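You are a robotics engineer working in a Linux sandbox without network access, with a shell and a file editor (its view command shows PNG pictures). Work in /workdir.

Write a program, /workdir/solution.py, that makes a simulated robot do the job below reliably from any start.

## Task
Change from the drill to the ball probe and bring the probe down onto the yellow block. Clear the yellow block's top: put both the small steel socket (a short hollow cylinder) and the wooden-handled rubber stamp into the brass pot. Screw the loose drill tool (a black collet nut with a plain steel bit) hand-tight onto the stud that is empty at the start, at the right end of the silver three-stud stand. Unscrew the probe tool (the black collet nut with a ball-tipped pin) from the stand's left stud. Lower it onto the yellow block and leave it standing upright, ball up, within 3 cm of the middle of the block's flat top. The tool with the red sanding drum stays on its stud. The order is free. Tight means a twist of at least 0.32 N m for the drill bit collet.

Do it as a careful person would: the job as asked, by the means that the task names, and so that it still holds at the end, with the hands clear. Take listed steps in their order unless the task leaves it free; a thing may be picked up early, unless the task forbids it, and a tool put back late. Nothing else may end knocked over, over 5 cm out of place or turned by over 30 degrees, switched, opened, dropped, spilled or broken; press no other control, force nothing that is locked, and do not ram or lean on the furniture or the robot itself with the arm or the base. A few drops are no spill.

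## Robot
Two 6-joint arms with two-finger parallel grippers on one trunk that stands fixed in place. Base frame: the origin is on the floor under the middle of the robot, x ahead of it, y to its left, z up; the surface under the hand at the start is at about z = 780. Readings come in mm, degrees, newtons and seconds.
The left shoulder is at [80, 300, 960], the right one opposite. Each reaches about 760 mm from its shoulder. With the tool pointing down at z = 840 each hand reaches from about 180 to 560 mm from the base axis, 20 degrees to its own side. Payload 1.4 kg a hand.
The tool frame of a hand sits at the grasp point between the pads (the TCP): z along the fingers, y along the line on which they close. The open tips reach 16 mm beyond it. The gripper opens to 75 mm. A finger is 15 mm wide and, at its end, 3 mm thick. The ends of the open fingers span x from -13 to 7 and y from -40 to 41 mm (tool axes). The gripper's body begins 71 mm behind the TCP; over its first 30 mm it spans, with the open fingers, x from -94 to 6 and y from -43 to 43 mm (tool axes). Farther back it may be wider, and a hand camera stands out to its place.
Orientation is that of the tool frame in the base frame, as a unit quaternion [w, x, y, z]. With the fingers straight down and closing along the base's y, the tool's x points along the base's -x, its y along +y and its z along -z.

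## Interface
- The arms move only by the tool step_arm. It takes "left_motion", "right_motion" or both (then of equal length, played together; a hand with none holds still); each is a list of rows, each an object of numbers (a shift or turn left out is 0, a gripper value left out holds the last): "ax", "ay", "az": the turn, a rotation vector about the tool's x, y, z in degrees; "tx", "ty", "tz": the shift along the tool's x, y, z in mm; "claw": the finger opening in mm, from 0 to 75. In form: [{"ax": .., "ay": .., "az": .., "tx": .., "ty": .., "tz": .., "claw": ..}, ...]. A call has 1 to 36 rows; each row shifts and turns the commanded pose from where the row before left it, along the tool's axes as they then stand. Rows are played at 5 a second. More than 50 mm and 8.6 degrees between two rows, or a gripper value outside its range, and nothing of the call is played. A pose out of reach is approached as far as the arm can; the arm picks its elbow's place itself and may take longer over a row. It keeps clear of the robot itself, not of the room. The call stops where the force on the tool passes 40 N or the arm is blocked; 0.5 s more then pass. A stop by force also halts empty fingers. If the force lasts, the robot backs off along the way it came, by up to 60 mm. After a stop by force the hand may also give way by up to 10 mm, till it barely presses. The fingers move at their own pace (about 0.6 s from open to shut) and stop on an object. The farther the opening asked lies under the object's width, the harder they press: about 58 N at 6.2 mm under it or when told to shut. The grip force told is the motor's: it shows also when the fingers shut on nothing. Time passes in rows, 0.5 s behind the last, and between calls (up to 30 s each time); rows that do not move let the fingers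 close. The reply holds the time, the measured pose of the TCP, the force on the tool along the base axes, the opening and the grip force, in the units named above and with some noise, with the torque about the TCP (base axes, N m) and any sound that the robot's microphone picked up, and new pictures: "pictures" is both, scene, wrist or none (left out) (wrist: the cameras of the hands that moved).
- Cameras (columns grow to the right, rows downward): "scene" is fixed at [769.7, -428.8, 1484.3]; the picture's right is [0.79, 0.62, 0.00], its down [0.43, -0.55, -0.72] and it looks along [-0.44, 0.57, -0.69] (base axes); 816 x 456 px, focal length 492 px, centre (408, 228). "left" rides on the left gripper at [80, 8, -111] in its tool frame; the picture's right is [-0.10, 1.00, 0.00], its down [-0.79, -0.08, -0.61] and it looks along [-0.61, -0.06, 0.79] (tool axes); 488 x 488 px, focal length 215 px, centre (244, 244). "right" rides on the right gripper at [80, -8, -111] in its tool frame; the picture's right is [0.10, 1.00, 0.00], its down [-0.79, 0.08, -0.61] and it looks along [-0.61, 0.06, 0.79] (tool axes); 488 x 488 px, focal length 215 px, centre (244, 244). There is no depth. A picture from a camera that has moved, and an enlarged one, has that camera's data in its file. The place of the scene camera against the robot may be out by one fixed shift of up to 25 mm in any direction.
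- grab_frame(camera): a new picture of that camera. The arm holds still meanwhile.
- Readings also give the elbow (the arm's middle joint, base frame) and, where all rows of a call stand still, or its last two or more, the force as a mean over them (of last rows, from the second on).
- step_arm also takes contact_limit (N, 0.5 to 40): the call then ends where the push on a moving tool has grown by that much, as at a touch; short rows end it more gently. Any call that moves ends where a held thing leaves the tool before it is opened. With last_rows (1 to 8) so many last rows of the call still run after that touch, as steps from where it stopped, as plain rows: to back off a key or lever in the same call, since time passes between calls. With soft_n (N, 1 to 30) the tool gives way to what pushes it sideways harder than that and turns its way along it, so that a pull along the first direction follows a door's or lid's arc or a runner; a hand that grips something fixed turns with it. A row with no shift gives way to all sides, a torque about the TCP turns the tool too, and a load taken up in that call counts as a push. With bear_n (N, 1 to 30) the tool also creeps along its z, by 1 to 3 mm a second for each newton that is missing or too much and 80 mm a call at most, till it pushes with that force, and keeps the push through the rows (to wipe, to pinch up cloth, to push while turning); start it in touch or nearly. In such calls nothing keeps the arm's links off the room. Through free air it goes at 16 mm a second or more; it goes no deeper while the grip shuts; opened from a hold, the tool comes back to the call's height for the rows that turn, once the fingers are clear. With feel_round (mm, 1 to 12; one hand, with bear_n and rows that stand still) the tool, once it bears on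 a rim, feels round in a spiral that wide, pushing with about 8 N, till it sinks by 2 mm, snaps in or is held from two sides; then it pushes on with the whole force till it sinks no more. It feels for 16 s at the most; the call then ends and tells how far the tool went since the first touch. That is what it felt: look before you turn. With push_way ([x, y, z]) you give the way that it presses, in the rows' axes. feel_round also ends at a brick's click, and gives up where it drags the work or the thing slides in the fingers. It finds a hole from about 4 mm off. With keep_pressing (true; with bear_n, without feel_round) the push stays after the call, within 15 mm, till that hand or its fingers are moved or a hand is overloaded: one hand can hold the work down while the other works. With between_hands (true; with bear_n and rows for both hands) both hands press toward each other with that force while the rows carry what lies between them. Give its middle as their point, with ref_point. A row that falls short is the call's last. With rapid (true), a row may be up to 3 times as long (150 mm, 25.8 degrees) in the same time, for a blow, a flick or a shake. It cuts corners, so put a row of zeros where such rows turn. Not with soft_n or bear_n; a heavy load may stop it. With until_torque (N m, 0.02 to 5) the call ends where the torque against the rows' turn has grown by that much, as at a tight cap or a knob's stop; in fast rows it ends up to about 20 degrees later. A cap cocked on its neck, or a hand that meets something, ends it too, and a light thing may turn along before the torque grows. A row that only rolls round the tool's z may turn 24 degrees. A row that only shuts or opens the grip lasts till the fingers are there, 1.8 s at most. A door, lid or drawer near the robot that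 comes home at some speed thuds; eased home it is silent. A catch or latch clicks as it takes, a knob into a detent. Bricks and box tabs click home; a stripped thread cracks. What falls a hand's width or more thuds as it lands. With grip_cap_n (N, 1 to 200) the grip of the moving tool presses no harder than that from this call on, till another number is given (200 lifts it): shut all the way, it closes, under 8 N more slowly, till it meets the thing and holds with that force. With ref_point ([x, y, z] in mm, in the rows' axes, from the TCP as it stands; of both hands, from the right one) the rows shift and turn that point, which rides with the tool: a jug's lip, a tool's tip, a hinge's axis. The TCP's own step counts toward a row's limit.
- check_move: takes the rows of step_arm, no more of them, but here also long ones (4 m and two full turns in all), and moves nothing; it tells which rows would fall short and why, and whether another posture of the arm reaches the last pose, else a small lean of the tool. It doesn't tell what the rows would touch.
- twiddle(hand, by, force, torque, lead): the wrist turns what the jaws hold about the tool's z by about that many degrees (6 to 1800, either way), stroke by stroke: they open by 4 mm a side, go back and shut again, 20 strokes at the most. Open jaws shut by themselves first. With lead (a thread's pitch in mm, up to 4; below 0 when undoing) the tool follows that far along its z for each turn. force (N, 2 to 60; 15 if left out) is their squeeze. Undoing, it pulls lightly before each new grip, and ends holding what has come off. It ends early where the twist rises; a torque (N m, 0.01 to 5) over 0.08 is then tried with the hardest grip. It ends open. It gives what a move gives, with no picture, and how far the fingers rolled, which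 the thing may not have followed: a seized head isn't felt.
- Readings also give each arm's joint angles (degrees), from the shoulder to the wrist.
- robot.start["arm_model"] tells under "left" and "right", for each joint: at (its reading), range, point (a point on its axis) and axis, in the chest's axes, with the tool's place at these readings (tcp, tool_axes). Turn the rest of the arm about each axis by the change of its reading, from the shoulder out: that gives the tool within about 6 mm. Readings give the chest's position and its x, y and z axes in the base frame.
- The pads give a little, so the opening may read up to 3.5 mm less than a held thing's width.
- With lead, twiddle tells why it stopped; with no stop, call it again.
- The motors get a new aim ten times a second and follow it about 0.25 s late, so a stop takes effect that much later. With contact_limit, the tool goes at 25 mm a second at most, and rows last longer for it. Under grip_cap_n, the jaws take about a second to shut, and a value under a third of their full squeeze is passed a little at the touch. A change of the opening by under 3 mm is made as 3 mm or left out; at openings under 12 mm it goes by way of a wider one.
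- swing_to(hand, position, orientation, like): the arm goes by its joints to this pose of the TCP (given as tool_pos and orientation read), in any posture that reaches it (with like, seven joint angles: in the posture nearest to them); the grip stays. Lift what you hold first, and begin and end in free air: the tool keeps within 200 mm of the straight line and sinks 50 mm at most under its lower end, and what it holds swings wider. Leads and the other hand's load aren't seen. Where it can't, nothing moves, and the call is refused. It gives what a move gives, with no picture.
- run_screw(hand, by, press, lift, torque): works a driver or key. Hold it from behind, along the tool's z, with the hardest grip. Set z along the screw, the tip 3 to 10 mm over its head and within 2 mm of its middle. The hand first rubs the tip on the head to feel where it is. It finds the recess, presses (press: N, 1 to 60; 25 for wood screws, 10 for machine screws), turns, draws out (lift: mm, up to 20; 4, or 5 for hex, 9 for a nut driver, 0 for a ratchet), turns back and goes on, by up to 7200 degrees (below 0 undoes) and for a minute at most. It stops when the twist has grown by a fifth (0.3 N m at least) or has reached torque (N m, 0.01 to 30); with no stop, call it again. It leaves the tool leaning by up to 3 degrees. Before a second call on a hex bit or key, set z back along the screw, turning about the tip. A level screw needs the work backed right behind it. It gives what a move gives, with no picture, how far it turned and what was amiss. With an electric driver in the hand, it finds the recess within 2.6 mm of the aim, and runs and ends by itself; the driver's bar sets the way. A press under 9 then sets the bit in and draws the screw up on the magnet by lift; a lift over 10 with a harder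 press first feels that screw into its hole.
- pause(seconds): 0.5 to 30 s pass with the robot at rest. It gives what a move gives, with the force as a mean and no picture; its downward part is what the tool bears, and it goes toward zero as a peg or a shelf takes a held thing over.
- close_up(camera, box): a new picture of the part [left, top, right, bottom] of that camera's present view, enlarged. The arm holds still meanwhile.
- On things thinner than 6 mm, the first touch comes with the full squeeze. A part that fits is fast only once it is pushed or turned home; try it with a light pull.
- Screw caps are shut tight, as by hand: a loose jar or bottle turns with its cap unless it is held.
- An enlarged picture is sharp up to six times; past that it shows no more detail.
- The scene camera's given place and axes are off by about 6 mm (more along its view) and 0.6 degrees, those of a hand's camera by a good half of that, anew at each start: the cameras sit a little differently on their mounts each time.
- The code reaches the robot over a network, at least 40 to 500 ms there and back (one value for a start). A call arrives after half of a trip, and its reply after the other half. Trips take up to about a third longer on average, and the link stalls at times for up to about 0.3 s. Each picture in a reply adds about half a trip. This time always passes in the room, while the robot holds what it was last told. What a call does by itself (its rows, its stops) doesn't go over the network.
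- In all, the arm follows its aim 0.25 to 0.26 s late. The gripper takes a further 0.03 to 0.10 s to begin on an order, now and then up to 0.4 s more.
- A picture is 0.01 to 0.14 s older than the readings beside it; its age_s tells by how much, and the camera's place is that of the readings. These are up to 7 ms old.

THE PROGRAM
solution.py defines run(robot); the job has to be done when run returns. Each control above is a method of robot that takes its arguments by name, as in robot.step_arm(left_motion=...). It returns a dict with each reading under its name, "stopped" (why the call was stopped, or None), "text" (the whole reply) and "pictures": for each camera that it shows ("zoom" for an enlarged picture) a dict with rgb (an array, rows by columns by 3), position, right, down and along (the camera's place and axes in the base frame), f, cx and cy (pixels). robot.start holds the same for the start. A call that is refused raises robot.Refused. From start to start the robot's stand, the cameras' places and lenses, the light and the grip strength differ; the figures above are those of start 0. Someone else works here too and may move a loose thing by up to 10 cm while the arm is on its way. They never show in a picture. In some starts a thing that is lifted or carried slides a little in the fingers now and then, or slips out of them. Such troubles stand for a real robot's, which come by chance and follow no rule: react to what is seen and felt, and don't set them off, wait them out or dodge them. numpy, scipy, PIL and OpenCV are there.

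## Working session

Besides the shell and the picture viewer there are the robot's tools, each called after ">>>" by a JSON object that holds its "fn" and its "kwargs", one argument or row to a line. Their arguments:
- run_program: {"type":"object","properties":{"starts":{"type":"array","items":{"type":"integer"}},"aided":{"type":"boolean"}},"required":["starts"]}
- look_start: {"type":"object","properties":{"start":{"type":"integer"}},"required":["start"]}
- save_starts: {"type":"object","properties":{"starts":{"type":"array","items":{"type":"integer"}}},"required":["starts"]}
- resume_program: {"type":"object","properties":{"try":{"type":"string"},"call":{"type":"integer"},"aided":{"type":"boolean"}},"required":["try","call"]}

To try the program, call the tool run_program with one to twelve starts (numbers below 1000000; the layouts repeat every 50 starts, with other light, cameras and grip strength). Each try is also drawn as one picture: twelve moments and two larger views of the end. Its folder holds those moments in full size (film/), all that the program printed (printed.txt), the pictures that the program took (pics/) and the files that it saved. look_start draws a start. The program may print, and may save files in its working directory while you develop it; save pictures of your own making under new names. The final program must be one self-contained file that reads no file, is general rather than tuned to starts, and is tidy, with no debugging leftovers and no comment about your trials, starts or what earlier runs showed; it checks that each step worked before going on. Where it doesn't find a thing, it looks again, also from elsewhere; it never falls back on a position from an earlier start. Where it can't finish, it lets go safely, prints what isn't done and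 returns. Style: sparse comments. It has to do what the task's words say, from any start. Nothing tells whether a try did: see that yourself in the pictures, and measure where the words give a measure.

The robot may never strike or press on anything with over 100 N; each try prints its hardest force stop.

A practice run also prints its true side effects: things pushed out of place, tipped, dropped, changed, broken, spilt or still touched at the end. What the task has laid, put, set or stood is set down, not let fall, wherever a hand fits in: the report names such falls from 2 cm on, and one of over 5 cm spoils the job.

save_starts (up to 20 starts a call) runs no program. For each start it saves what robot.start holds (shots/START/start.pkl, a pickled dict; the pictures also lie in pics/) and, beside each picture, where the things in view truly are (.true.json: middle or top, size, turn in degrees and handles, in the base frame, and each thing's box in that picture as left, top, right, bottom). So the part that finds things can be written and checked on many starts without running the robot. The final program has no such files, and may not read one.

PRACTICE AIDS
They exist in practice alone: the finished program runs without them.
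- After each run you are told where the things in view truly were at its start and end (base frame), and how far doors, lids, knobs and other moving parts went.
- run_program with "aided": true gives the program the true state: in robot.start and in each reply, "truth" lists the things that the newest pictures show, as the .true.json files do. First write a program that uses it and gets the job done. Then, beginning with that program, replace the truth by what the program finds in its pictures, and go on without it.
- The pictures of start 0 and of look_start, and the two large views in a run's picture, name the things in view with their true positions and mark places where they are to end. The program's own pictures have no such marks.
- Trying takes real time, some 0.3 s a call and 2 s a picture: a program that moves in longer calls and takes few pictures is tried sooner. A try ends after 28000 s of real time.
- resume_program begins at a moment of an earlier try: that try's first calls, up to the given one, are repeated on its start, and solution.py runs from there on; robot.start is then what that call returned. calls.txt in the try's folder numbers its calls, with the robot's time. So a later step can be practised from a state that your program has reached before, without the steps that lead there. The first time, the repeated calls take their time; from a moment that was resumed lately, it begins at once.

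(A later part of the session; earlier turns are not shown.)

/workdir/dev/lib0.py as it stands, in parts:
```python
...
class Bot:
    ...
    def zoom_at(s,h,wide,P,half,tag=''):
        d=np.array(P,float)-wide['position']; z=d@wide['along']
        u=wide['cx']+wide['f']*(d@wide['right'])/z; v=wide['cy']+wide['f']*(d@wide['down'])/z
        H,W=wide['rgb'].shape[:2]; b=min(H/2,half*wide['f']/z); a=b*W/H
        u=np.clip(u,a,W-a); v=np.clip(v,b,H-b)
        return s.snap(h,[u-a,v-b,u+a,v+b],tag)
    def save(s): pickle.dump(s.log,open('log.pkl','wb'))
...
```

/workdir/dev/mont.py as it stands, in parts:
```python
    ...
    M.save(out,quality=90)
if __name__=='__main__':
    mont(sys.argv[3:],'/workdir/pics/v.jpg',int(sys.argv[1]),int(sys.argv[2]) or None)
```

View /workdir/pics/v.jpg

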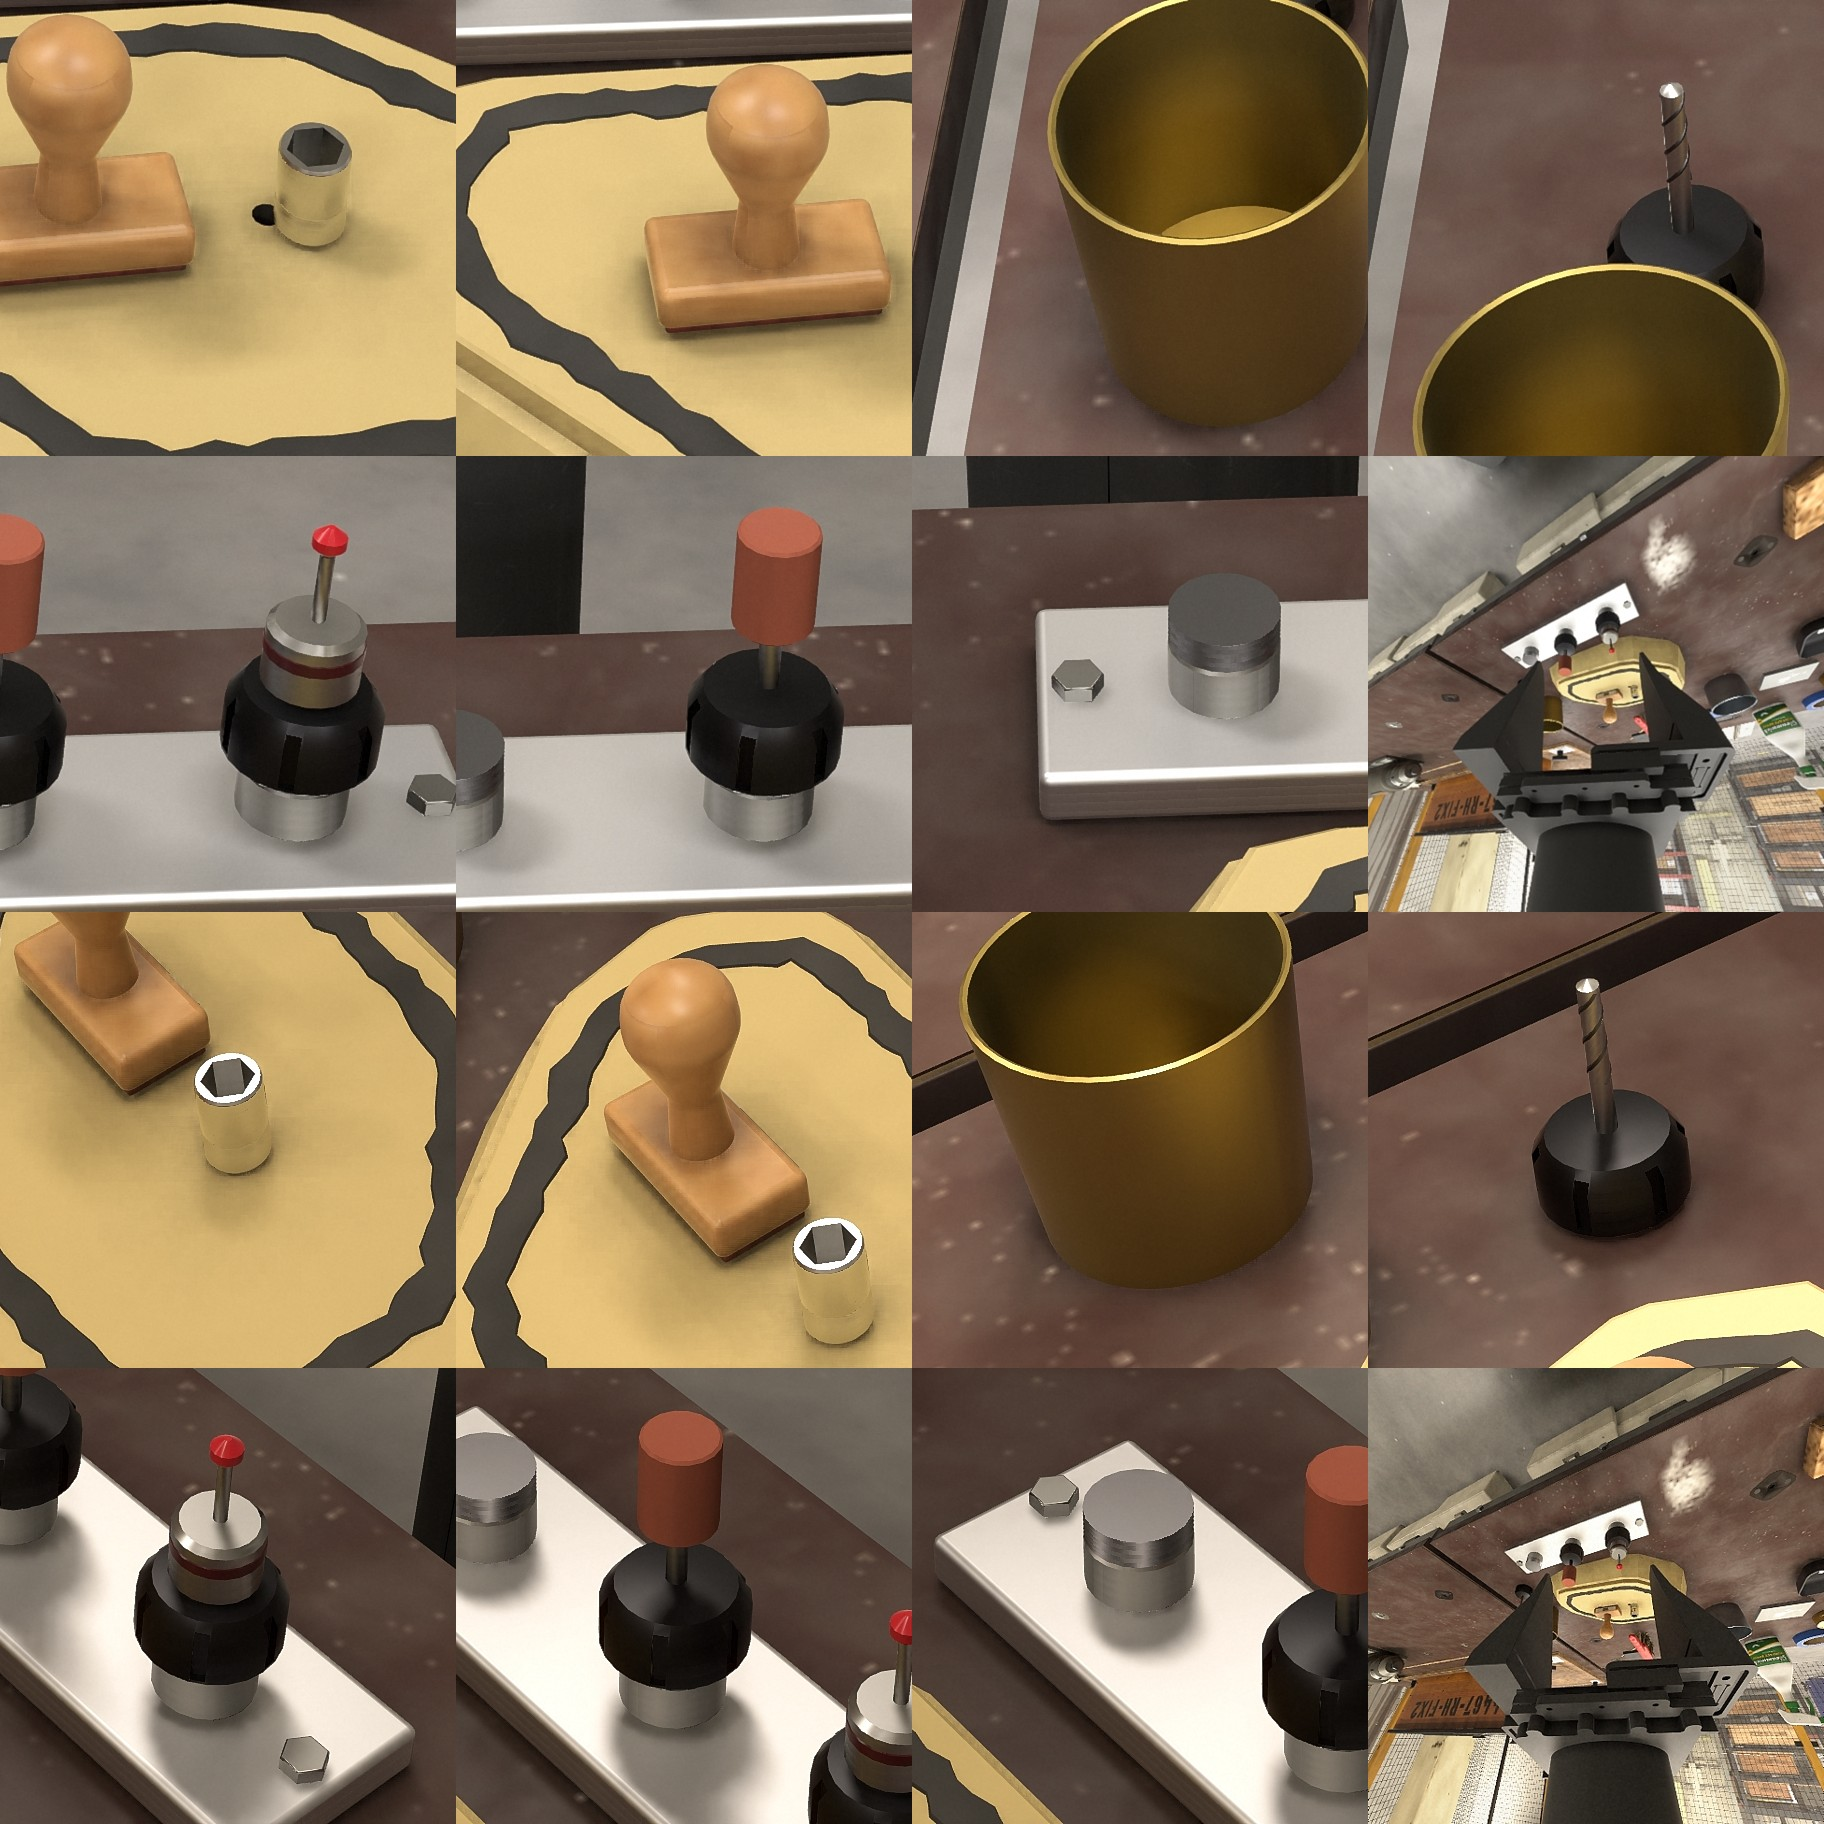

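```bash
cd /workdir/dev; cat > vis0.py <<'E'
import numpy as np, cv2, pickle
from scipy.spatial.transform import Rotation as Rot
def rv(v): return Rot.from_rotvec(v).as_matrix()
def rvec(R): return Rot.from_matrix(R).as_rotvec()
def unit(v): return v/np.maximum(np.linalg.norm(v,axis=-1,keepdims=True),1e-9)
def q2R(q): return Rot.from_quat([q[1],q[2],q[3],q[0]]).as_matrix()
class View:
    def __init__(s,pic):
        s.rgb=pic['rgb']; s.p=np.array(pic['position'],float)
        u,_,vt=np.linalg.svd(np.array([pic['right'],pic['down'],pic['along']]).T); s.R=u@vt
        s.f=pic['f']; s.c=np.array([pic['cx'],pic['cy']])-0.5
        s.im=cv2.GaussianBlur(np.log(s.rgb.astype(np.float32)+20),(0,0),0.8)
    def proj(s,P):
        d=(P-s.p)@s.R
        return s.c+s.f*d[...,:2]/np.maximum(d[...,2:],1)
    def ray(s,uv):
        uv=np.asarray(uv,float); return unit(np.concatenate([(uv-s.c)/s.f,np.ones(uv.shape[:-1]+(1,))],-1)@s.R.T)
    def hit(s,uv,z):
        r=s.ray(uv); return s.p+r*((z-s.p[2])/r[...,2:])
    def sample(s,uv):
        uv=uv.astype(np.float32); return cv2.remap(s.im,uv[...,0],uv[...,1],cv2.INTER_LINEAR,borderMode=cv2.BORDER_REPLICATE)
class Lathe:
    def __init__(s,prof,rings=()):
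        s.prof=np.array(prof,float); s.rings=rings
    def inside(s,P):
        z=s.prof[:,1]+np.arange(len(s.prof))*1e-6
        return np.hypot(P[...,0],P[...,1])<np.interp(P[...,2],z,s.prof[:,0],left=0,right=0)-0.02
    def edges(s,eye,step=2.0):
        P=[];T=[];pr=s.prof; d=np.hypot(*eye[:2]); az=np.arctan2(eye[1],eye[0])
        def facing(i,c):
            if i<0: return np.full(np.shape(c),eye[2]<pr[0,1])
            if i>=len(pr)-1: return np.full(np.shape(c),eye[2]>pr[-1,1])
            (r0,z0),(r1,z1)=pr[i],pr[i+1]
            return (z1-z0)*(d*c-r0)-(r1-r0)*(eye[2]-z0)>0
        for i,(r,z) in enumerate(pr):
            if r>0.5:
                a=np.linspace(0,2*np.pi,max(12,int(6.28*r/step)),endpoint=False); c=np.cos(a-az)
                f0,f1=facing(i-1,c),facing(i,c)
                k=(f0|f1) if i in s.rings else (f0^f1); a=a[k]
                P.append(np.c_[r*np.cos(a),r*np.sin(a),a*0+z]); T.append(np.c_[-np.sin(a),np.cos(a),a*0])
            if i+1<len(pr) and pr[i+1,1]>z:
                r1,z1=pr[i+1]; c=(r+(r1-r)*(eye[2]-z)/(z1-z))/max(d,1e-6)
                if abs(c)<1:
                    n=max(1,int(np.hypot(r1-r,z1-z)/step)); t=(np.arange(n)+.5)/n
                    for a in (az+np.arccos(c),az-np.arccos(c)):
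                        A=np.array([r*np.cos(a),r*np.sin(a),z]);B=np.array([r1*np.cos(a),r1*np.sin(a),z1])
                        P.append(A+t[:,None]*(B-A)); T.append(np.tile(unit(B-A),(n,1)))
        return np.vstack(P),np.vstack(T)
class Hull:
    def __init__(s,V):
        from scipy.spatial import ConvexHull
        s.V=np.array(V,float); h=ConvexHull(s.V); s.eq=h.equations; s.E=[]
        for i,(f,nb) in enumerate(zip(h.simplices,h.neighbors)):
            for k,j in enumerate(nb):
                if j>i: s.E.append((*np.delete(f,k),i,j))
    def inside(s,P): return (P@s.eq[:,:3].T+s.eq[:,3]).max(-1)<-0.02
    def edges(s,eye,step=2.0):
        fc=s.eq[:,:3]@eye+s.eq[:,3]>0; P=[];T=[]
        for a,b,i,j in s.E:
            if fc[i]!=fc[j]:
                A,B=s.V[a],s.V[b]; n=int(np.linalg.norm(B-A)/step)
                P.append(A+((np.arange(n)+.5)/max(n,1))[:,None]*(B-A)); T.append(np.tile(unit(B-A),(n,1)))
        return np.vstack(P),np.vstack(T)
def box(a,b,z0,z1,c=0):
    if not c: return Hull([(x*a/2,y*b/2,z) for x in(-1,1) for y in(-1,1) for z in(z0,z1)])
    return Hull([(x*(a/2-c*(k!=0)),y*(b/2-c*(k!=1)),z+sg*c*(k!=2)) for x in(-1,1) for y in(-1,1) for z,sg in((z0,1),(z1,-1)) for k in range(3)])
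def outline(parts,eye,step=2.0):
    "parts: (shape,pos,R)"
    P=[];T=[];I=[]
    for k,(sh,p,R) in enumerate(parts):
        a,b=sh.edges((eye-p)@R,step); P.append(a@R.T+p);T.append(b@R.T);I.append(np.full(len(a),k))
    P=np.vstack(P);T=np.vstack(T);I=np.concatenate(I)
    ray=P[:,None]+unit(eye-P)[:,None]*np.r_[0.5:10:1,10:120:2.5][:,None]
    ok=np.ones(len(P),bool)
    for sh,p,R in parts: ok&=~sh.inside((ray-p)@R).any(1)
    return P[ok],T[ok],I[ok]
def search(v,P,T,w):
    uv=v.proj(P); t=unit(v.proj(P+T*.1)-uv); n=np.c_[-t[:,1],t[:,0]]
    o=np.arange(-w-1,w+1.01,.5)
    S=sum(v.sample(uv[:,None]+n[:,None]*o[:,None]+k*t[:,None]) for k in(-1.5,0,1.5))/3
    g=np.linalg.norm(S[:,2:]-S[:,:-2],axis=2); o=o[1:-1]
    pk=(g[:,1:-1]>=g[:,:-2])&(g[:,1:-1]>g[:,2:])
    sc=np.minimum(g[:,1:-1],.25)*pk*np.exp(-(o[1:-1]/w)**2*1.5)
    j=sc.argmax(1)+1; i=np.arange(len(P)); a,b,c=g[i,j-1],g[i,j],g[i,j+1]
    off=o[j]+.25*(a-c)/np.minimum(a-2*b+c,-1e-6)
    H,W=v.rgb.shape[:2]
    ok=(sc.max(1)>.02)&(uv>2).all(1)&(uv<[W-3,H-3]).all(1)
    return uv,n,np.where(ok,off,0),np.minimum(b/.15,1)*ok
def draw(v,P,im=None,col=(0,255,0),k=1):
    im=cv2.resize(v.rgb,None,fx=k,fy=k,interpolation=cv2.INTER_CUBIC) if im is None else im
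    for u in (v.proj(P)+.5)*k:
        if 0<=u[0]<im.shape[1] and 0<=u[1]<im.shape[0]: im[int(u[1]),int(u[0])]=col
    return im
def fitcam(v,parts,ws=(12,8,5,3,2,2),prior=(30,.15),step=2.0):
    p0,R0=v.p.copy(),v.R.copy()
    for w in ws:
        P,T,I=outline(parts,v.p,step); uv,n,off,wt=search(v,P,T,w); tgt=uv+n*off[:,None]
        for it in range(4):
            r=((v.proj(P)-tgt)*n).sum(1); J=[]
            for k in range(3): J.append(((v.proj(P-np.eye(3)[k]*.01)-v.proj(P))*n).sum(1)/.01)
            for k in range(3): J.append(((v.proj(P-np.cross(np.eye(3)[k]*1e-4,P-v.p))-v.proj(P))*n).sum(1)/1e-4)
            J=np.array(J).T; W=wt/(1+(r/(w*.3))**2)**2
            L=np.diag([prior[0]**-2]*3+[prior[1]**-2]*3)*(w*.3)**2*10; x=np.r_[v.p-p0,rvec(v.R@R0.T)]
            d=-np.linalg.solve(J.T@(J*W[:,None])+L,J.T@(W*r)+L@x)
            v.p=v.p+d[:3]; v.R=rv(d[3:])@v.R
    return np.mean((np.abs(r)<1)*(wt>0))
E
cat > geo.py <<'E'
from vis0 import *
from PIL import Image
I3=np.eye(3)
G=dict(n0=18,n1=21,z1=4,z2=17,n3=16.5,z3=24,bit=3,body=13,zb=44,pin=2,ball=4.5,drum=11,zd=46,stud=15,pl=260,pw=70,pc=1.2,pr=41.5,pb=37,so=9.2,sh=28,
  h0=8.5,h1=7.8,h2=12,h3=15,hz=63,sb=18,sl=62,sw=32)
def models(g):
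    nut=[(g['n0'],0),(g['n1'],g['z1']),(g['n1'],g['z2']),(g['n3'],g['z3'])]
    M={}
    M['drill']=Lathe(nut+[(g['bit'],g['z3']),(g['bit'],72),(0,74)])
    M['probe']=Lathe(nut+[(g['body'],g['z3']),(g['body'],g['zb']-2),(g['body']-2,g['zb']),(g['pin'],g['zb']),(g['pin'],66),(g['ball'],70),(0,74)])
    M['drum']=Lathe(nut+[(3,g['z3']),(3,g['zd']),(g['drum'],g['zd']),(g['drum'],73),(g['drum']-1,74)])
    M['stud']=Lathe([(g['stud'],0),(g['stud'],26)])
    M['plate']=box(g['pw'],g['pl'],0,16,g['pc'])
    M['pot']=Lathe([(g['pb'],0),(g['pr'],80)],rings=(1,))
    M['socket']=Lathe([(g['so'],0),(g['so'],g['sh'])],rings=(1,))
    a=np.radians([-15,10,35,60,80])
    M['handle']=Lathe([(g['h0'],g['sb']),(g['h1'],38),(g['h2'],50)]+list(zip(g['h3']*np.cos(a),g['hz']+(78-g['hz'])*np.sin(a))))
    M['sbase']=box(g['sw'],g['sl'],0,g['sb'],1.5)
    return M
RT=rv([np.radians(4),0,0])
def world(M,S):
    S=np.array([*S[:2],0.])
    return [(M['plate'],S+[0,0,780],I3)]+[(M['stud'],S+[0,y,796],I3) for y in(-85,0,85)]+[(M['drum'],S+[0,0,816],I3),(M['probe'],S+[0,85,816],I3),
     (M['drill'],S+[90,-190,780],I3),(M['pot'],S+[200,-200,780],I3),(M['socket'],S+[180,64,852]-RT[:,2]*14,RT),(M['handle'],S+[180,-2,872]-RT[:,2]*39,RT),(M['sbase'],S+[180,-2,872]-RT[:,2]*39,RT)]
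def coarse(v,parts,rng=40,rots=(0,),step=5):
    P,T,_=outline(parts,v.p,step); best=(-1,)
    gx=cv2.Sobel(cv2.GaussianBlur(v.im,(0,0),1),-1,1,0)/8; gy=cv2.Sobel(cv2.GaussianBlur(v.im,(0,0),1),-1,0,1)/8
    A=np.arange(8)*np.pi/8
    O=[np.pad(cv2.dilate(np.minimum(np.linalg.norm(gx*np.cos(a)+gy*np.sin(a),axis=2),.15)-.7*np.minimum(np.linalg.norm(-gx*np.sin(a)+gy*np.cos(a),axis=2),.15),np.ones((3,3))),rng) for a in A]
    H,W=v.rgb.shape[:2]; R0=v.R; c=unit(P.mean(0)-v.p)
    for ro in rots:
        v.R=rv(c*np.radians(ro))@R0
        uv=v.proj(P); t=v.proj(P+T*.1)-uv; b=np.round(np.arctan2(t[:,0],-t[:,1])/np.pi*8).astype(int)%8
        acc=np.zeros((2*rng+1,2*rng+1),np.float32)
        for (x,y),k in zip(np.round(uv).astype(int),b):
            if 0<=x<W and 0<=y<H: acc+=O[k][y:y+2*rng+1,x:x+2*rng+1]
        j=np.unravel_index(acc.argmax(),acc.shape)
        if acc.max()>best[0]: best=(acc.max(),v.R,np.array([j[1],j[0]])-rng)
    v.R=best[1]; u=v.proj(P.mean(0)); a,b=v.ray(u+best[2]),v.ray(u); v.R=rv(np.cross(a,b))@v.R
if __name__=='__main__':
    M=models(G); parts=world(M,(450,80)); V=[]
    for r in ['005_start9','005_start4']:
        L=pickle.load(open(f'../runs/{r}/log.pkl','rb'))
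        v=View(L[0]['pic']); p0,R0=v.p,v.R; coarse(v,parts); print(fitcam(v,parts,(5,4,3,2,2),(20,.02)),v.p-p0,np.degrees(rvec(v.R@R0.T)))
        for e in L[1:9]:
            z=View(e['pic']); z.p=v.p.copy(); z.R=v.R@R0.T@z.R; fitcam(z,parts,(8,5,4),(.01,.005)); V.append(z)
    # refine the dimensions on the enlarged pictures
    keys=list(G)
    for w in (8,6,4,3,3):
        M=models(G); parts=world(M,(450,80)); A=np.zeros((len(keys),)*2);B=np.zeros(len(keys))
        for z in V:
            fitcam(z,parts,(w,),(.01,.005)); P,T,_=outline(parts,z.p); uv,n,off,wt=search(z,P,T,w); W=wt/(1+(off/(w*.4))**2)**2
            from scipy.spatial import cKDTree
            J=[]
            for k in keys:
                g=dict(G);g[k]+=.2; pp=world(models(g),(450,80))
                Q=np.vstack([sh.edges((z.p-p)@R,.7)[0]@R.T+p for sh,p,R in pp]); d,i=cKDTree(Q).query(P)
                J.append(((z.proj(Q[i])-uv)*n).sum(1)/.2*(d<1))
            J=np.array(J).T; J[np.abs(J)<.3]=0; A+=J.T@(J*W[:,None]);B+=J.T@(W*off)
        d=np.linalg.solve(A+np.eye(len(keys))*20,B)
        for k,x in zip(keys,d): G[k]=round(G[k]+x,2)
    print({k:float(x) for k,x in G.items()})
    parts=world(models(G),(450,80)); O=Image.new('RGB',(456*4,456*4))
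    for i,z in enumerate(V): O.paste(Image.fromarray(draw(z,outline(parts,z.p,.7)[0])[:,180:636]),((i%4)*456,(i//4)*456))
    O.save('../pics/v.png')
E
time python3 geo.py
```

```text
0.7587752053771472 [  3.30520065 -15.02220516   0.17087104] [-0.59914757 -0.54425627  0.20949113]
0.7483540599853694 [14.8446221  14.41465925  0.37450328] [ 0.29798525  0.20758659 -0.05360854]
{'n0': 18.14, 'n1': 20.81, 'z1': 2.09, 'z2': 15.86, 'n3': 16.5, 'z3': 22.56, 'bit': 2.96, 'body': 13.0, 'zb': 44.03, 'pin': 1.93, 'ball': 4.66, 'drum': 11.03, 'zd': 45.29, 'stud': 14.75, 'pl': 259.8, 'pw': 68.65, 'pc': 1.02, 'pr': 41.62, 'pb': 36.36, 'so': 8.97, 'sh': 28.12, 'h0': 8.41, 'h1': 7.19, 'h2': 12.36, 'h3': 15.8, 'hz': 62.46, 'sb': 17.21, 'sl': 60.96, 'sw': 31.33}
real	0m37.994s
user	0m42.501s
sys	0m3.170s
```

View /workdir/pics/v.png

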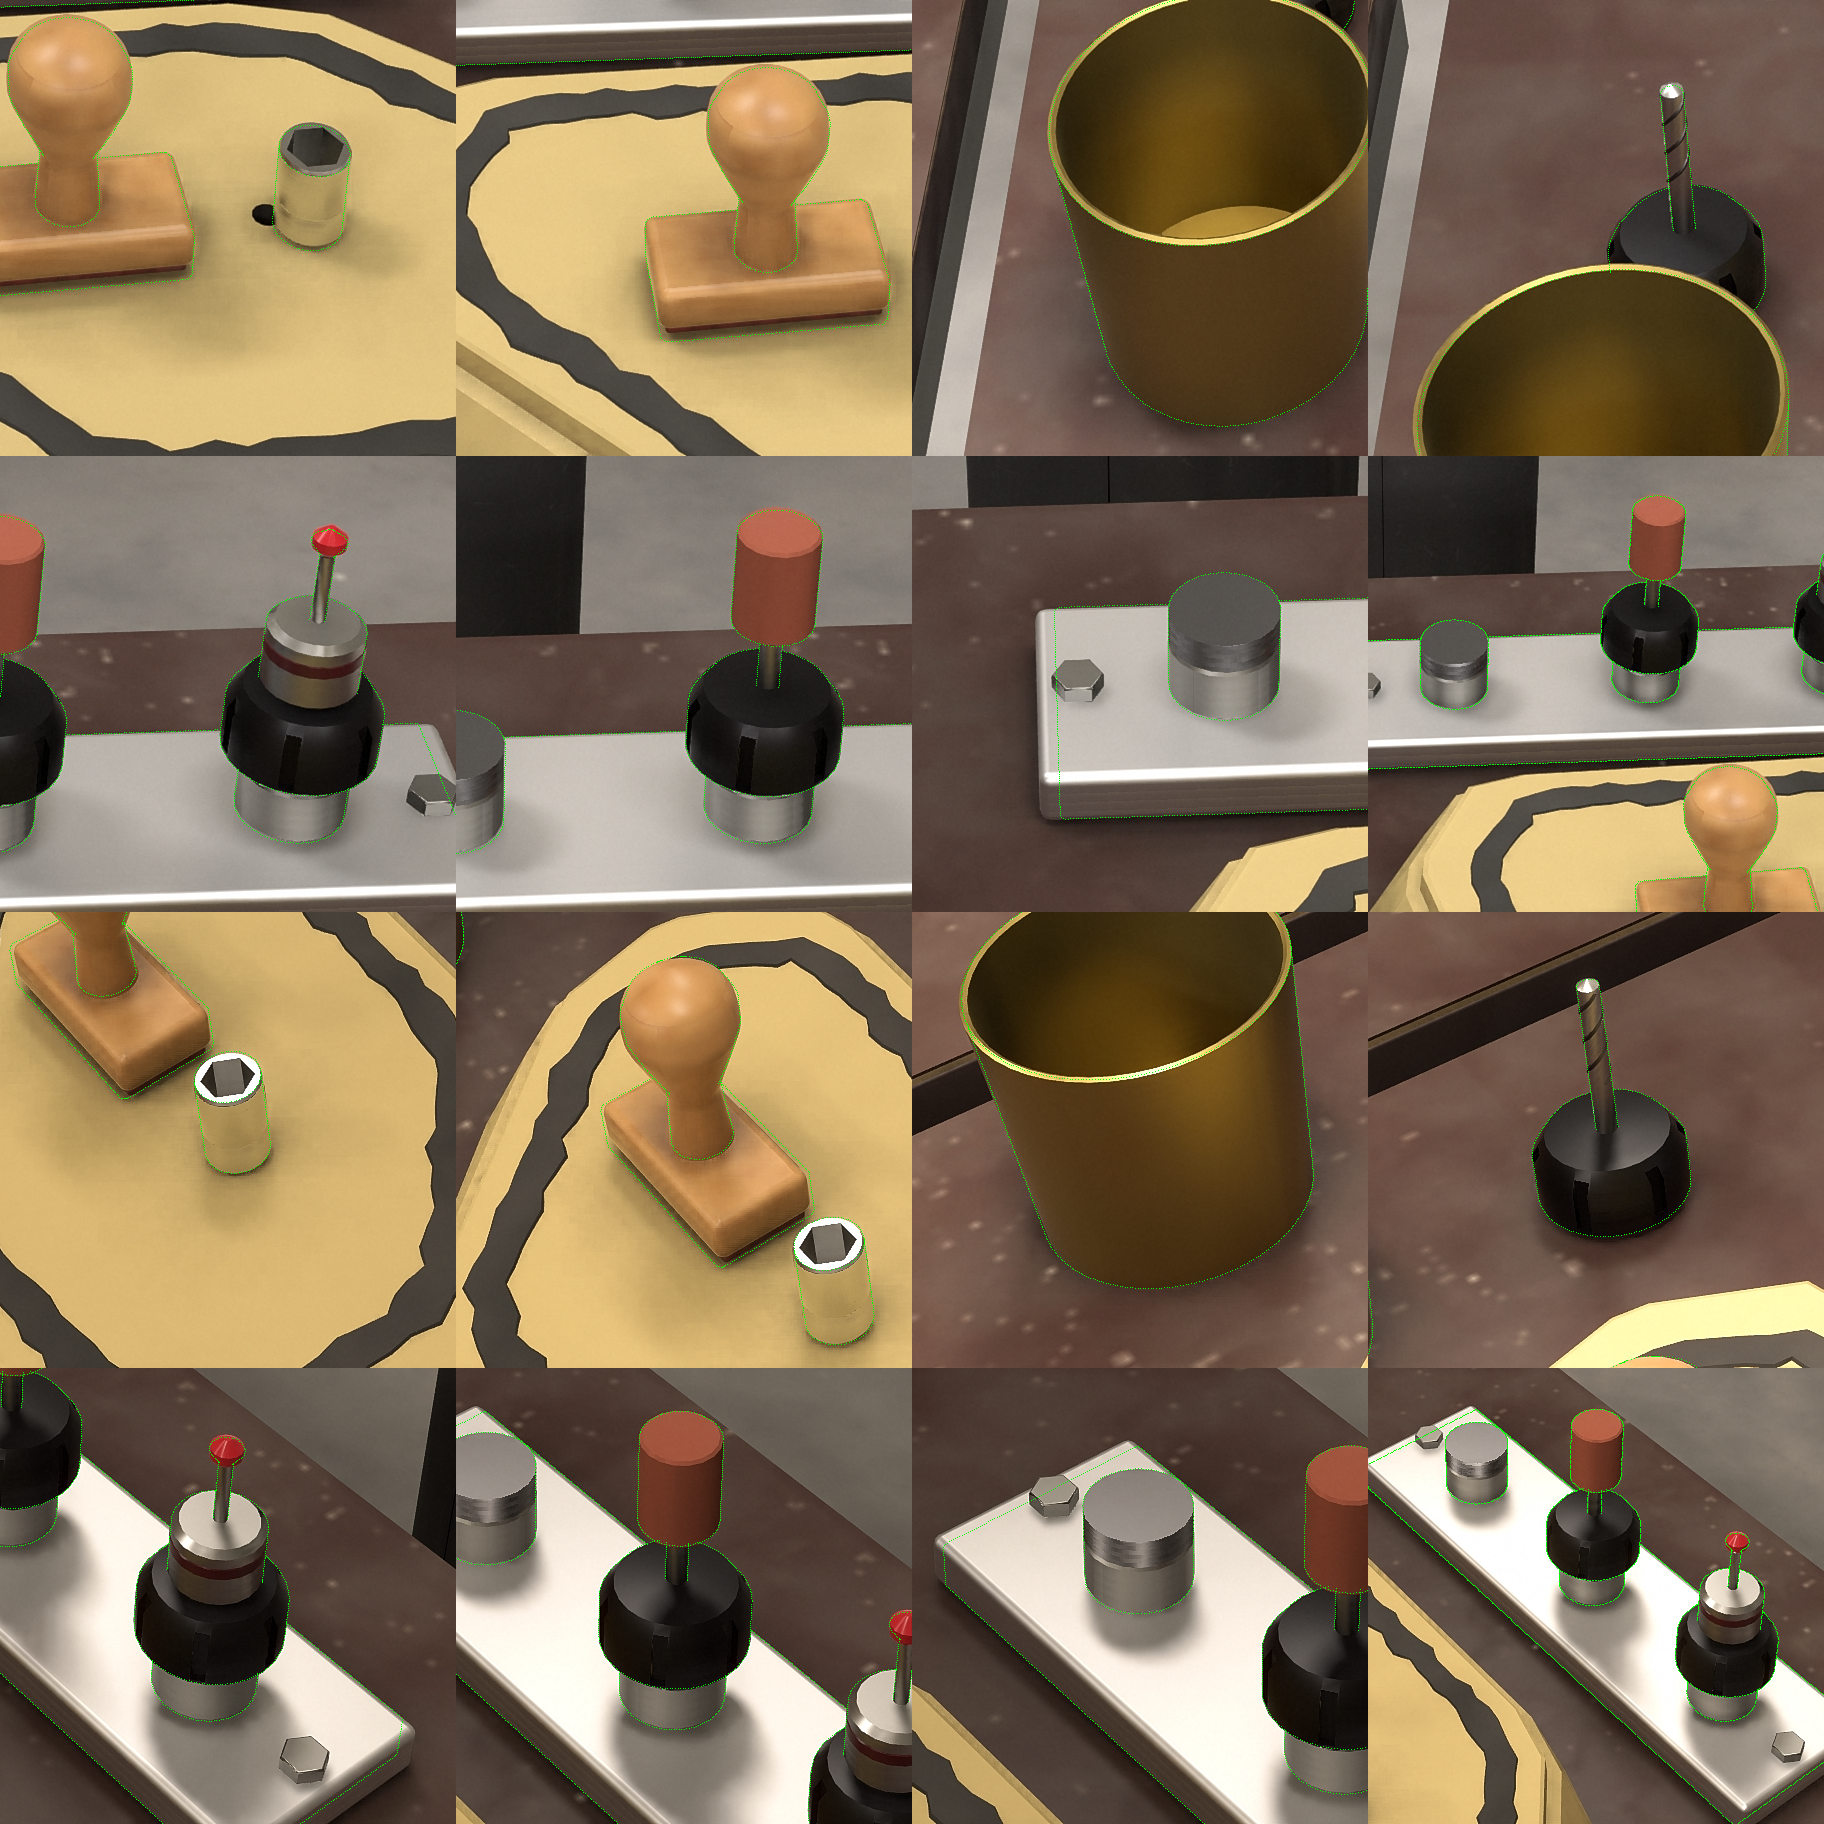

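```bash
cd /workdir/dev; python3 - <<'E'
import re
s=open('geo.py').read()
s=re.sub(r"G=dict\(.*?sw=32\)","G={'n0': 18.14, 'n1': 20.81, 'z1': 2.09, 'z2': 15.86, 'n3': 16.5, 'z3': 22.56, 'bit': 2.96, 'body': 13.0, 'zb': 44.03, 'pin': 1.93, 'ball': 4.66, 'drum': 11.03, 'zd': 45.29, 'stud': 14.75, 'pl': 270, 'pw': 69.5, 'pc': 1.5, 'pr': 41.62, 'pb': 36.36, 'so': 8.97, 'sh': 28.12, 'h0': 8.41, 'h1': 7.19, 'h2': 12.36, 'h3': 15.8, 'hz': 62.46, 'sb': 17.21, 'sl': 60.96, 'sw': 31.33}",s,flags=re.S)
open('geo.py','w').write(s)
E
python3 geo.py
cat > err.py <<'E'
from geo import *
import sys
np.set_printoptions(precision=1,suppress=True,linewidth=200)
M=models(G); parts=world(M,(450,80)); ims=[]
for r in ['005_start9','005_start4']:
    L=pickle.load(open(f'../runs/{r}/log.pkl','rb'))
    for e in L[9:]:
        v=View(e['pic']); p0,R0=v.p,v.R; h=e['h']; tp=np.array(e['st'][h+'_tool_pos']); tR=q2R(e['st'][h+'_orientation'])
        coarse(v,parts[:6],35,(-6,-3,0,3,6)); q=fitcam(v,parts,(8,6,5,4,3,2,2,2),(30,.2),3)
        E=v.R@R0.T; dp=v.p+E@(tp-p0)-tp
        print(h[0],'%.2f'%q,'dTCP',dp,'rot base',np.degrees(rvec(E)),'rot tool',np.degrees(tR.T@rvec(E)),'q',np.delete(e['st'][h+'_joint angles'],2))
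        ims.append(draw(v,outline(parts,v.p,2)[0])[:330])
cv2.imwrite('../pics/v.png',np.vstack([np.hstack(ims[i:i+8:2]) for i in (0,16,32)])[...,::-1])
E
python3 err.py
```

```text
0.8375748502994012 [  3.18805924 -16.66962     -2.55314143] [-0.45885748 -0.42266345  0.12709352]
0.8968544257498171 [12.32700486 16.0718774   1.73233008] [ 0.14482786 -0.13232492 -0.10672266]
{'n0': 18.13, 'n1': 20.8, 'z1': 2.02, 'z2': 15.76, 'n3': 16.88, 'z3': 22.06, 'bit': 2.94, 'body': 12.91, 'zb': 44.08, 'pin': 1.91, 'ball': 4.76, 'drum': 11.05, 'zd': 45.11, 'stud': 14.75, 'pl': 270.18, 'pw': 69.71, 'pc': 1.85, 'pr': 41.83, 'pb': 36.09, 'so': 8.89, 'sh': 28.38, 'h0': 8.53, 'h1': 7.21, 'h2': 12.37, 'h3': 16.05, 'hz': 62.84, 'sb': 17.41, 'sl': 60.4, 'sw': 30.61}
l 0.71 dTCP [-1.   3.1 12.5] rot base [ 2.1 -1.4 -0.2] rot tool [-2.3 -0.5  0.8] q [22.5  2.9 94.6 66.9 89.9 -0.1]
l 0.79 dTCP [-0.6  4.3  9.7] rot base [ 1.8 -1.5 -0.1] rot tool [-2.1 -0.7  0.9] q [23.2 19.8 83.5 56.8 90.2 -0.1]
l 0.69 dTCP [-2.1  4.2  9. ] rot base [ 1.8 -1.5  0.2] rot tool [-2.1 -0.7  1. ] q [24.9 27.  78.6 44.3 90.1  0.1]
l 0.81 dTCP [-2.5  3.3  9.3] rot base [ 1.5 -1.4 -0.4] rot tool [-1.3 -1.4  0.8] q [29.1 28.4 77.2 60.4 97.5 28.9]
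l 0.70 dTCP [ 3.   2.  10.8] rot base [ 2.2 -1.5 -0.5] rot tool [-2.3  1.1  1.1] q [ 29.1  28.4  78.6  61.3  83.2 -28.7]
l 0.72 dTCP [0.9 3.2 8.4] rot base [ 1.8 -1.5 -0.3] rot tool [-2.2 -0.4  0.9] q [29.1 27.3 79.4 58.5 89.4 -0.5]
l 0.65 dTCP [2.1 2.7 8.9] rot base [ 1.4 -2.  -0.9] rot tool [-2.3 -0.9  1. ] q [33.4 28.9 76.5 73.7 90.  -0.1]
l 0.80 dTCP [0.7 3.9 9.8] rot base [ 1.6 -1.5 -0.2] rot tool [-2.  -0.3  0.9] q [ 33.9  12.3 100.7  47.6  90.    0.2]
l 0.84 dTCP [-4.3  3.9  9. ] rot base [ 1.5 -1.6  0.2] rot tool [-1.8 -0.6  1.2] q [ 32.7   0.3 124.8  15.2  90.3   0.6]
l 0.80 dTCP [ 0.5  4.1 10. ] rot base [ 1.6 -1.5 -0.1] rot tool [-2.  -0.4  0.9] q [ 33.2   9.8 103.   46.4  90.2  -0.3]
l 0.59 dTCP [1.1 2.3 7.7] rot base [ 1.2 -2.  -0.2] rot tool [-2.  -0.6  1. ] q [44.8 25.2 82.5 51.8 89.9  0. ]
l 0.69 dTCP [-0.2  2.1 11.4] rot base [ 2.  -1.3 -0.4] rot tool [-2.2 -0.4  1. ] q [23.   6.5 93.8 65.1 90.3  0.3]
r 0.58 dTCP [-4.4 12.1  1.9] rot base [ 0.7 -2.6 -0.1] rot tool [ 1.  -2.5 -0.2] q [37.2 15.7 80.5 68.  90.1  0.1]
r 0.67 dTCP [-2.9 13.3  0.6] rot base [ 0.8 -2.3  0. ] rot tool [ 0.6 -2.4 -0.3] q [35.6 32.3 64.8 63.5 90.3  0.3]
r 0.59 dTCP [-3.6 12.4  2.9] rot base [ 0.8 -2.2  0.2] rot tool [ 0.4 -2.2 -0.5] q [34.7 40.5 56.7 52.5 90.1 -0.1]
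r 0.55 dTCP [-5.  10.4 -0.6] rot base [ 0.6 -2.3 -0. ] rot tool [ 1.8 -1.4 -0.5] q [ 39.8  43.1  53.8  69.6  82.8 -29. ]
r 0.75 dTCP [ 0.  11.5 -0.7] rot base [ 0.9 -2.3 -0.1] rot tool [-0.5 -2.4  0.2] q [39.9 43.3 53.4 70.2 97.3 28.6]
r 0.63 dTCP [-2.8 11.8 -0.5] rot base [ 0.8 -2.1  0.1] rot tool [ 0.7 -2.2 -0.3] q [39.8 43.3 54.4 68.  90.1  0.8]
r 0.59 dTCP [-2.2 12.2 -2.6] rot base [ 0.9 -1.7  0.1] rot tool [ 0.6 -1.9 -0.1] q [44.9 48.7 43.9 86.5 90.3 -0.3]
r 0.60 dTCP [-3.8 11.   0.8] rot base [ 1.1 -2.1  0.1] rot tool [ 0.6 -2.3 -0.4] q [44.8 26.  82.6 52.2 89.6 -0.2]
r 0.65 dTCP [-5.9 12.5  5.4] rot base [ 0.9 -2.  -0.1] rot tool [ 0.6 -2.1 -0.4] q [ 43.4  13.3 110.1  17.2  89.8   0.1]
r 0.62 dTCP [-3.  10.6  1.4] rot base [ 1.2 -2.1  0. ] rot tool [ 0.6 -2.3 -0.2] q [44.8 23.2 85.2 50.5 90.3 -0.2]
r 0.53 dTCP [-5.7 13.9 -0.8] rot base [ 1.  -2.1 -0.2] rot tool [ 1.1 -2.  -0.1] q [53.1 46.1 48.5 65.  90.1  0.3]
r 0.57 dTCP [-4.9 12.3  1.1] rot base [ 0.7 -2.6  0. ] rot tool [ 1.  -2.5 -0.3] q [37.3 18.  79.5 68.1 90.1 -0.1]
l 0.84 dTCP [-6.5 -4.1  9.6] rot base [-2.4 -0.1  5.2] rot tool [ 0.8 -1.  -5.6] q [22.8  4.2 94.2 66.4 90.2 -0.2]
l 0.84 dTCP [-6.1 -2.8  7.8] rot base [-2.8  0.1  4.8] rot tool [ 0.8 -1.  -5.4] q [23.2 19.9 83.  56.9 90.1  0. ]
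l 0.73 dTCP [-7.  -1.7  7.1] rot base [-3.4  0.4  4.2] rot tool [ 0.7 -1.  -5.3] q [24.8 27.2 77.2 45.6 90.1  0.1]
l 0.89 dTCP [-3.5 -4.6  7.2] rot base [-2.7 -0.5  5.1] rot tool [ 1.2 -0.5 -5.7] q [28.8 27.3 78.9 59.3 97.  28.8]
l 0.84 dTCP [-7.6  0.2  6.1] rot base [-1.7  0.9  5.3] rot tool [ 0.3 -1.  -5.5] q [ 29.4  27.9  78.8  61.1  83.  -28.4]
l 0.80 dTCP [-7.6 -3.7  6.2] rot base [-2.4  0.   4.8] rot tool [ 0.8 -1.2 -5.2] q [29.2 27.9 79.1 58.6 89.5 -0.7]
l 0.76 dTCP [-6.1 -4.2  5.7] rot base [-1.3 -0.4  5.7] rot tool [ 0.8 -1.1 -5.7] q [33.2 29.5 76.  73.9 90.  -0.4]
l 0.83 dTCP [-8.8 -2.4  6.5] rot base [-2.6  0.3  4.8] rot tool [ 0.6 -1.2 -5.3] q [ 33.9  11.8 101.4  47.2  90.3   0. ]
l 0.88 dTCP [-10.4  -2.8   7.4] rot base [-3.7  1.3  3.4] rot tool [ 0.8 -0.8 -5. ] q [ 32.6   0.6 124.6  15.   90.4   0.6]
l 0.84 dTCP [-9.1 -2.5  6.9] rot base [-2.8  0.2  4.9] rot tool [ 0.6 -1.3 -5.4] q [ 33.4   9.7 102.9  46.7  90.2   0.1]
l 0.65 dTCP [-9.3 -1.4  5.1] rot base [-2.5  1.1  4.8] rot tool [ 0.7 -1.  -5.3] q [45.1 24.8 83.2 51.9 90.1  0.1]
l 0.82 dTCP [-6.6 -5.5  9.1] rot base [-2.3 -0.1  5. ] rot tool [ 0.8 -1.  -5.3] q [23.   6.5 93.6 65.2 90.3  0.1]
r 0.64 dTCP [ 0.3  5.8 -4.2] rot base [-1.4 -0.4 -1.4] rot tool [1.7 0.5 1. ] q [37.2 14.5 82.4 67.1 90.1  0.2]
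r 0.72 dTCP [ 0.8  5.1 -4.7] rot base [-1.3 -0.1 -1. ] rot tool [1.4 0.6 0.6] q [35.5 32.  65.3 63.  90.  -0.1]
r 0.68 dTCP [ 3.8  4.1 -4.3] rot base [-0.8  0.8 -0.6] rot tool [0.5 1.2 0.5] q [35.  40.  57.2 52.8 90.  -0.2]
r 0.62 dTCP [ 1.7  1.4 -5.8] rot base [-1.1  0.4 -0.9] rot tool [0.3 1.1 0.9] q [ 39.1  43.5  53.2  69.5  82.6 -29.1]
r 0.76 dTCP [ 5.7 -0.2 -5.8] rot base [-0.7  0.2 -0.9] rot tool [0.8 0.3 0.7] q [40.  44.  51.9 71.1 97.3 28.6]
r 0.67 dTCP [ 3.4  2.1 -5.5] rot base [-1.3  0.4 -0.9] rot tool [0.9 1.1 0.7] q [40.1 43.4 55.4 67.3 90.7  0.8]
r 0.62 dTCP [ 3.2  0.4 -6. ] rot base [-0.9 -0.  -0.8] rot tool [0.7 0.6 0.8] q [44.8 48.3 43.5 87.5 90.  -0.2]
r 0.66 dTCP [ 3.6  0.6 -6.3] rot base [-0.7  0.2 -0.9] rot tool [0.6 0.6 0.7] q [45.  26.3 82.7 51.8 89.7  0. ]
r 0.70 dTCP [ 2.9  3.6 -4.8] rot base [-0.5  0.4 -0.6] rot tool [0.5 0.7 0.4] q [ 43.4  13.7 109.7  16.9  89.9   0.1]
r 0.67 dTCP [ 4.1  0.7 -5.3] rot base [-0.6  0.3 -0.8] rot tool [0.5 0.6 0.7] q [44.6 23.4 84.6 50.7 90.  -0.3]
r 0.56 dTCP [ 2.8  2.3 -7.1] rot base [-1.  -0.1 -1. ] rot tool [0.9 0.7 0.7] q [53.4 46.1 48.8 64.8 89.9  0. ]
r 0.62 dTCP [-0.4  6.  -5.6] rot base [-1.4 -0.5 -1.2] rot tool [1.7 0.5 0.8] q [37.5 17.5 80.3 67.9 90.1  0.3]
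```

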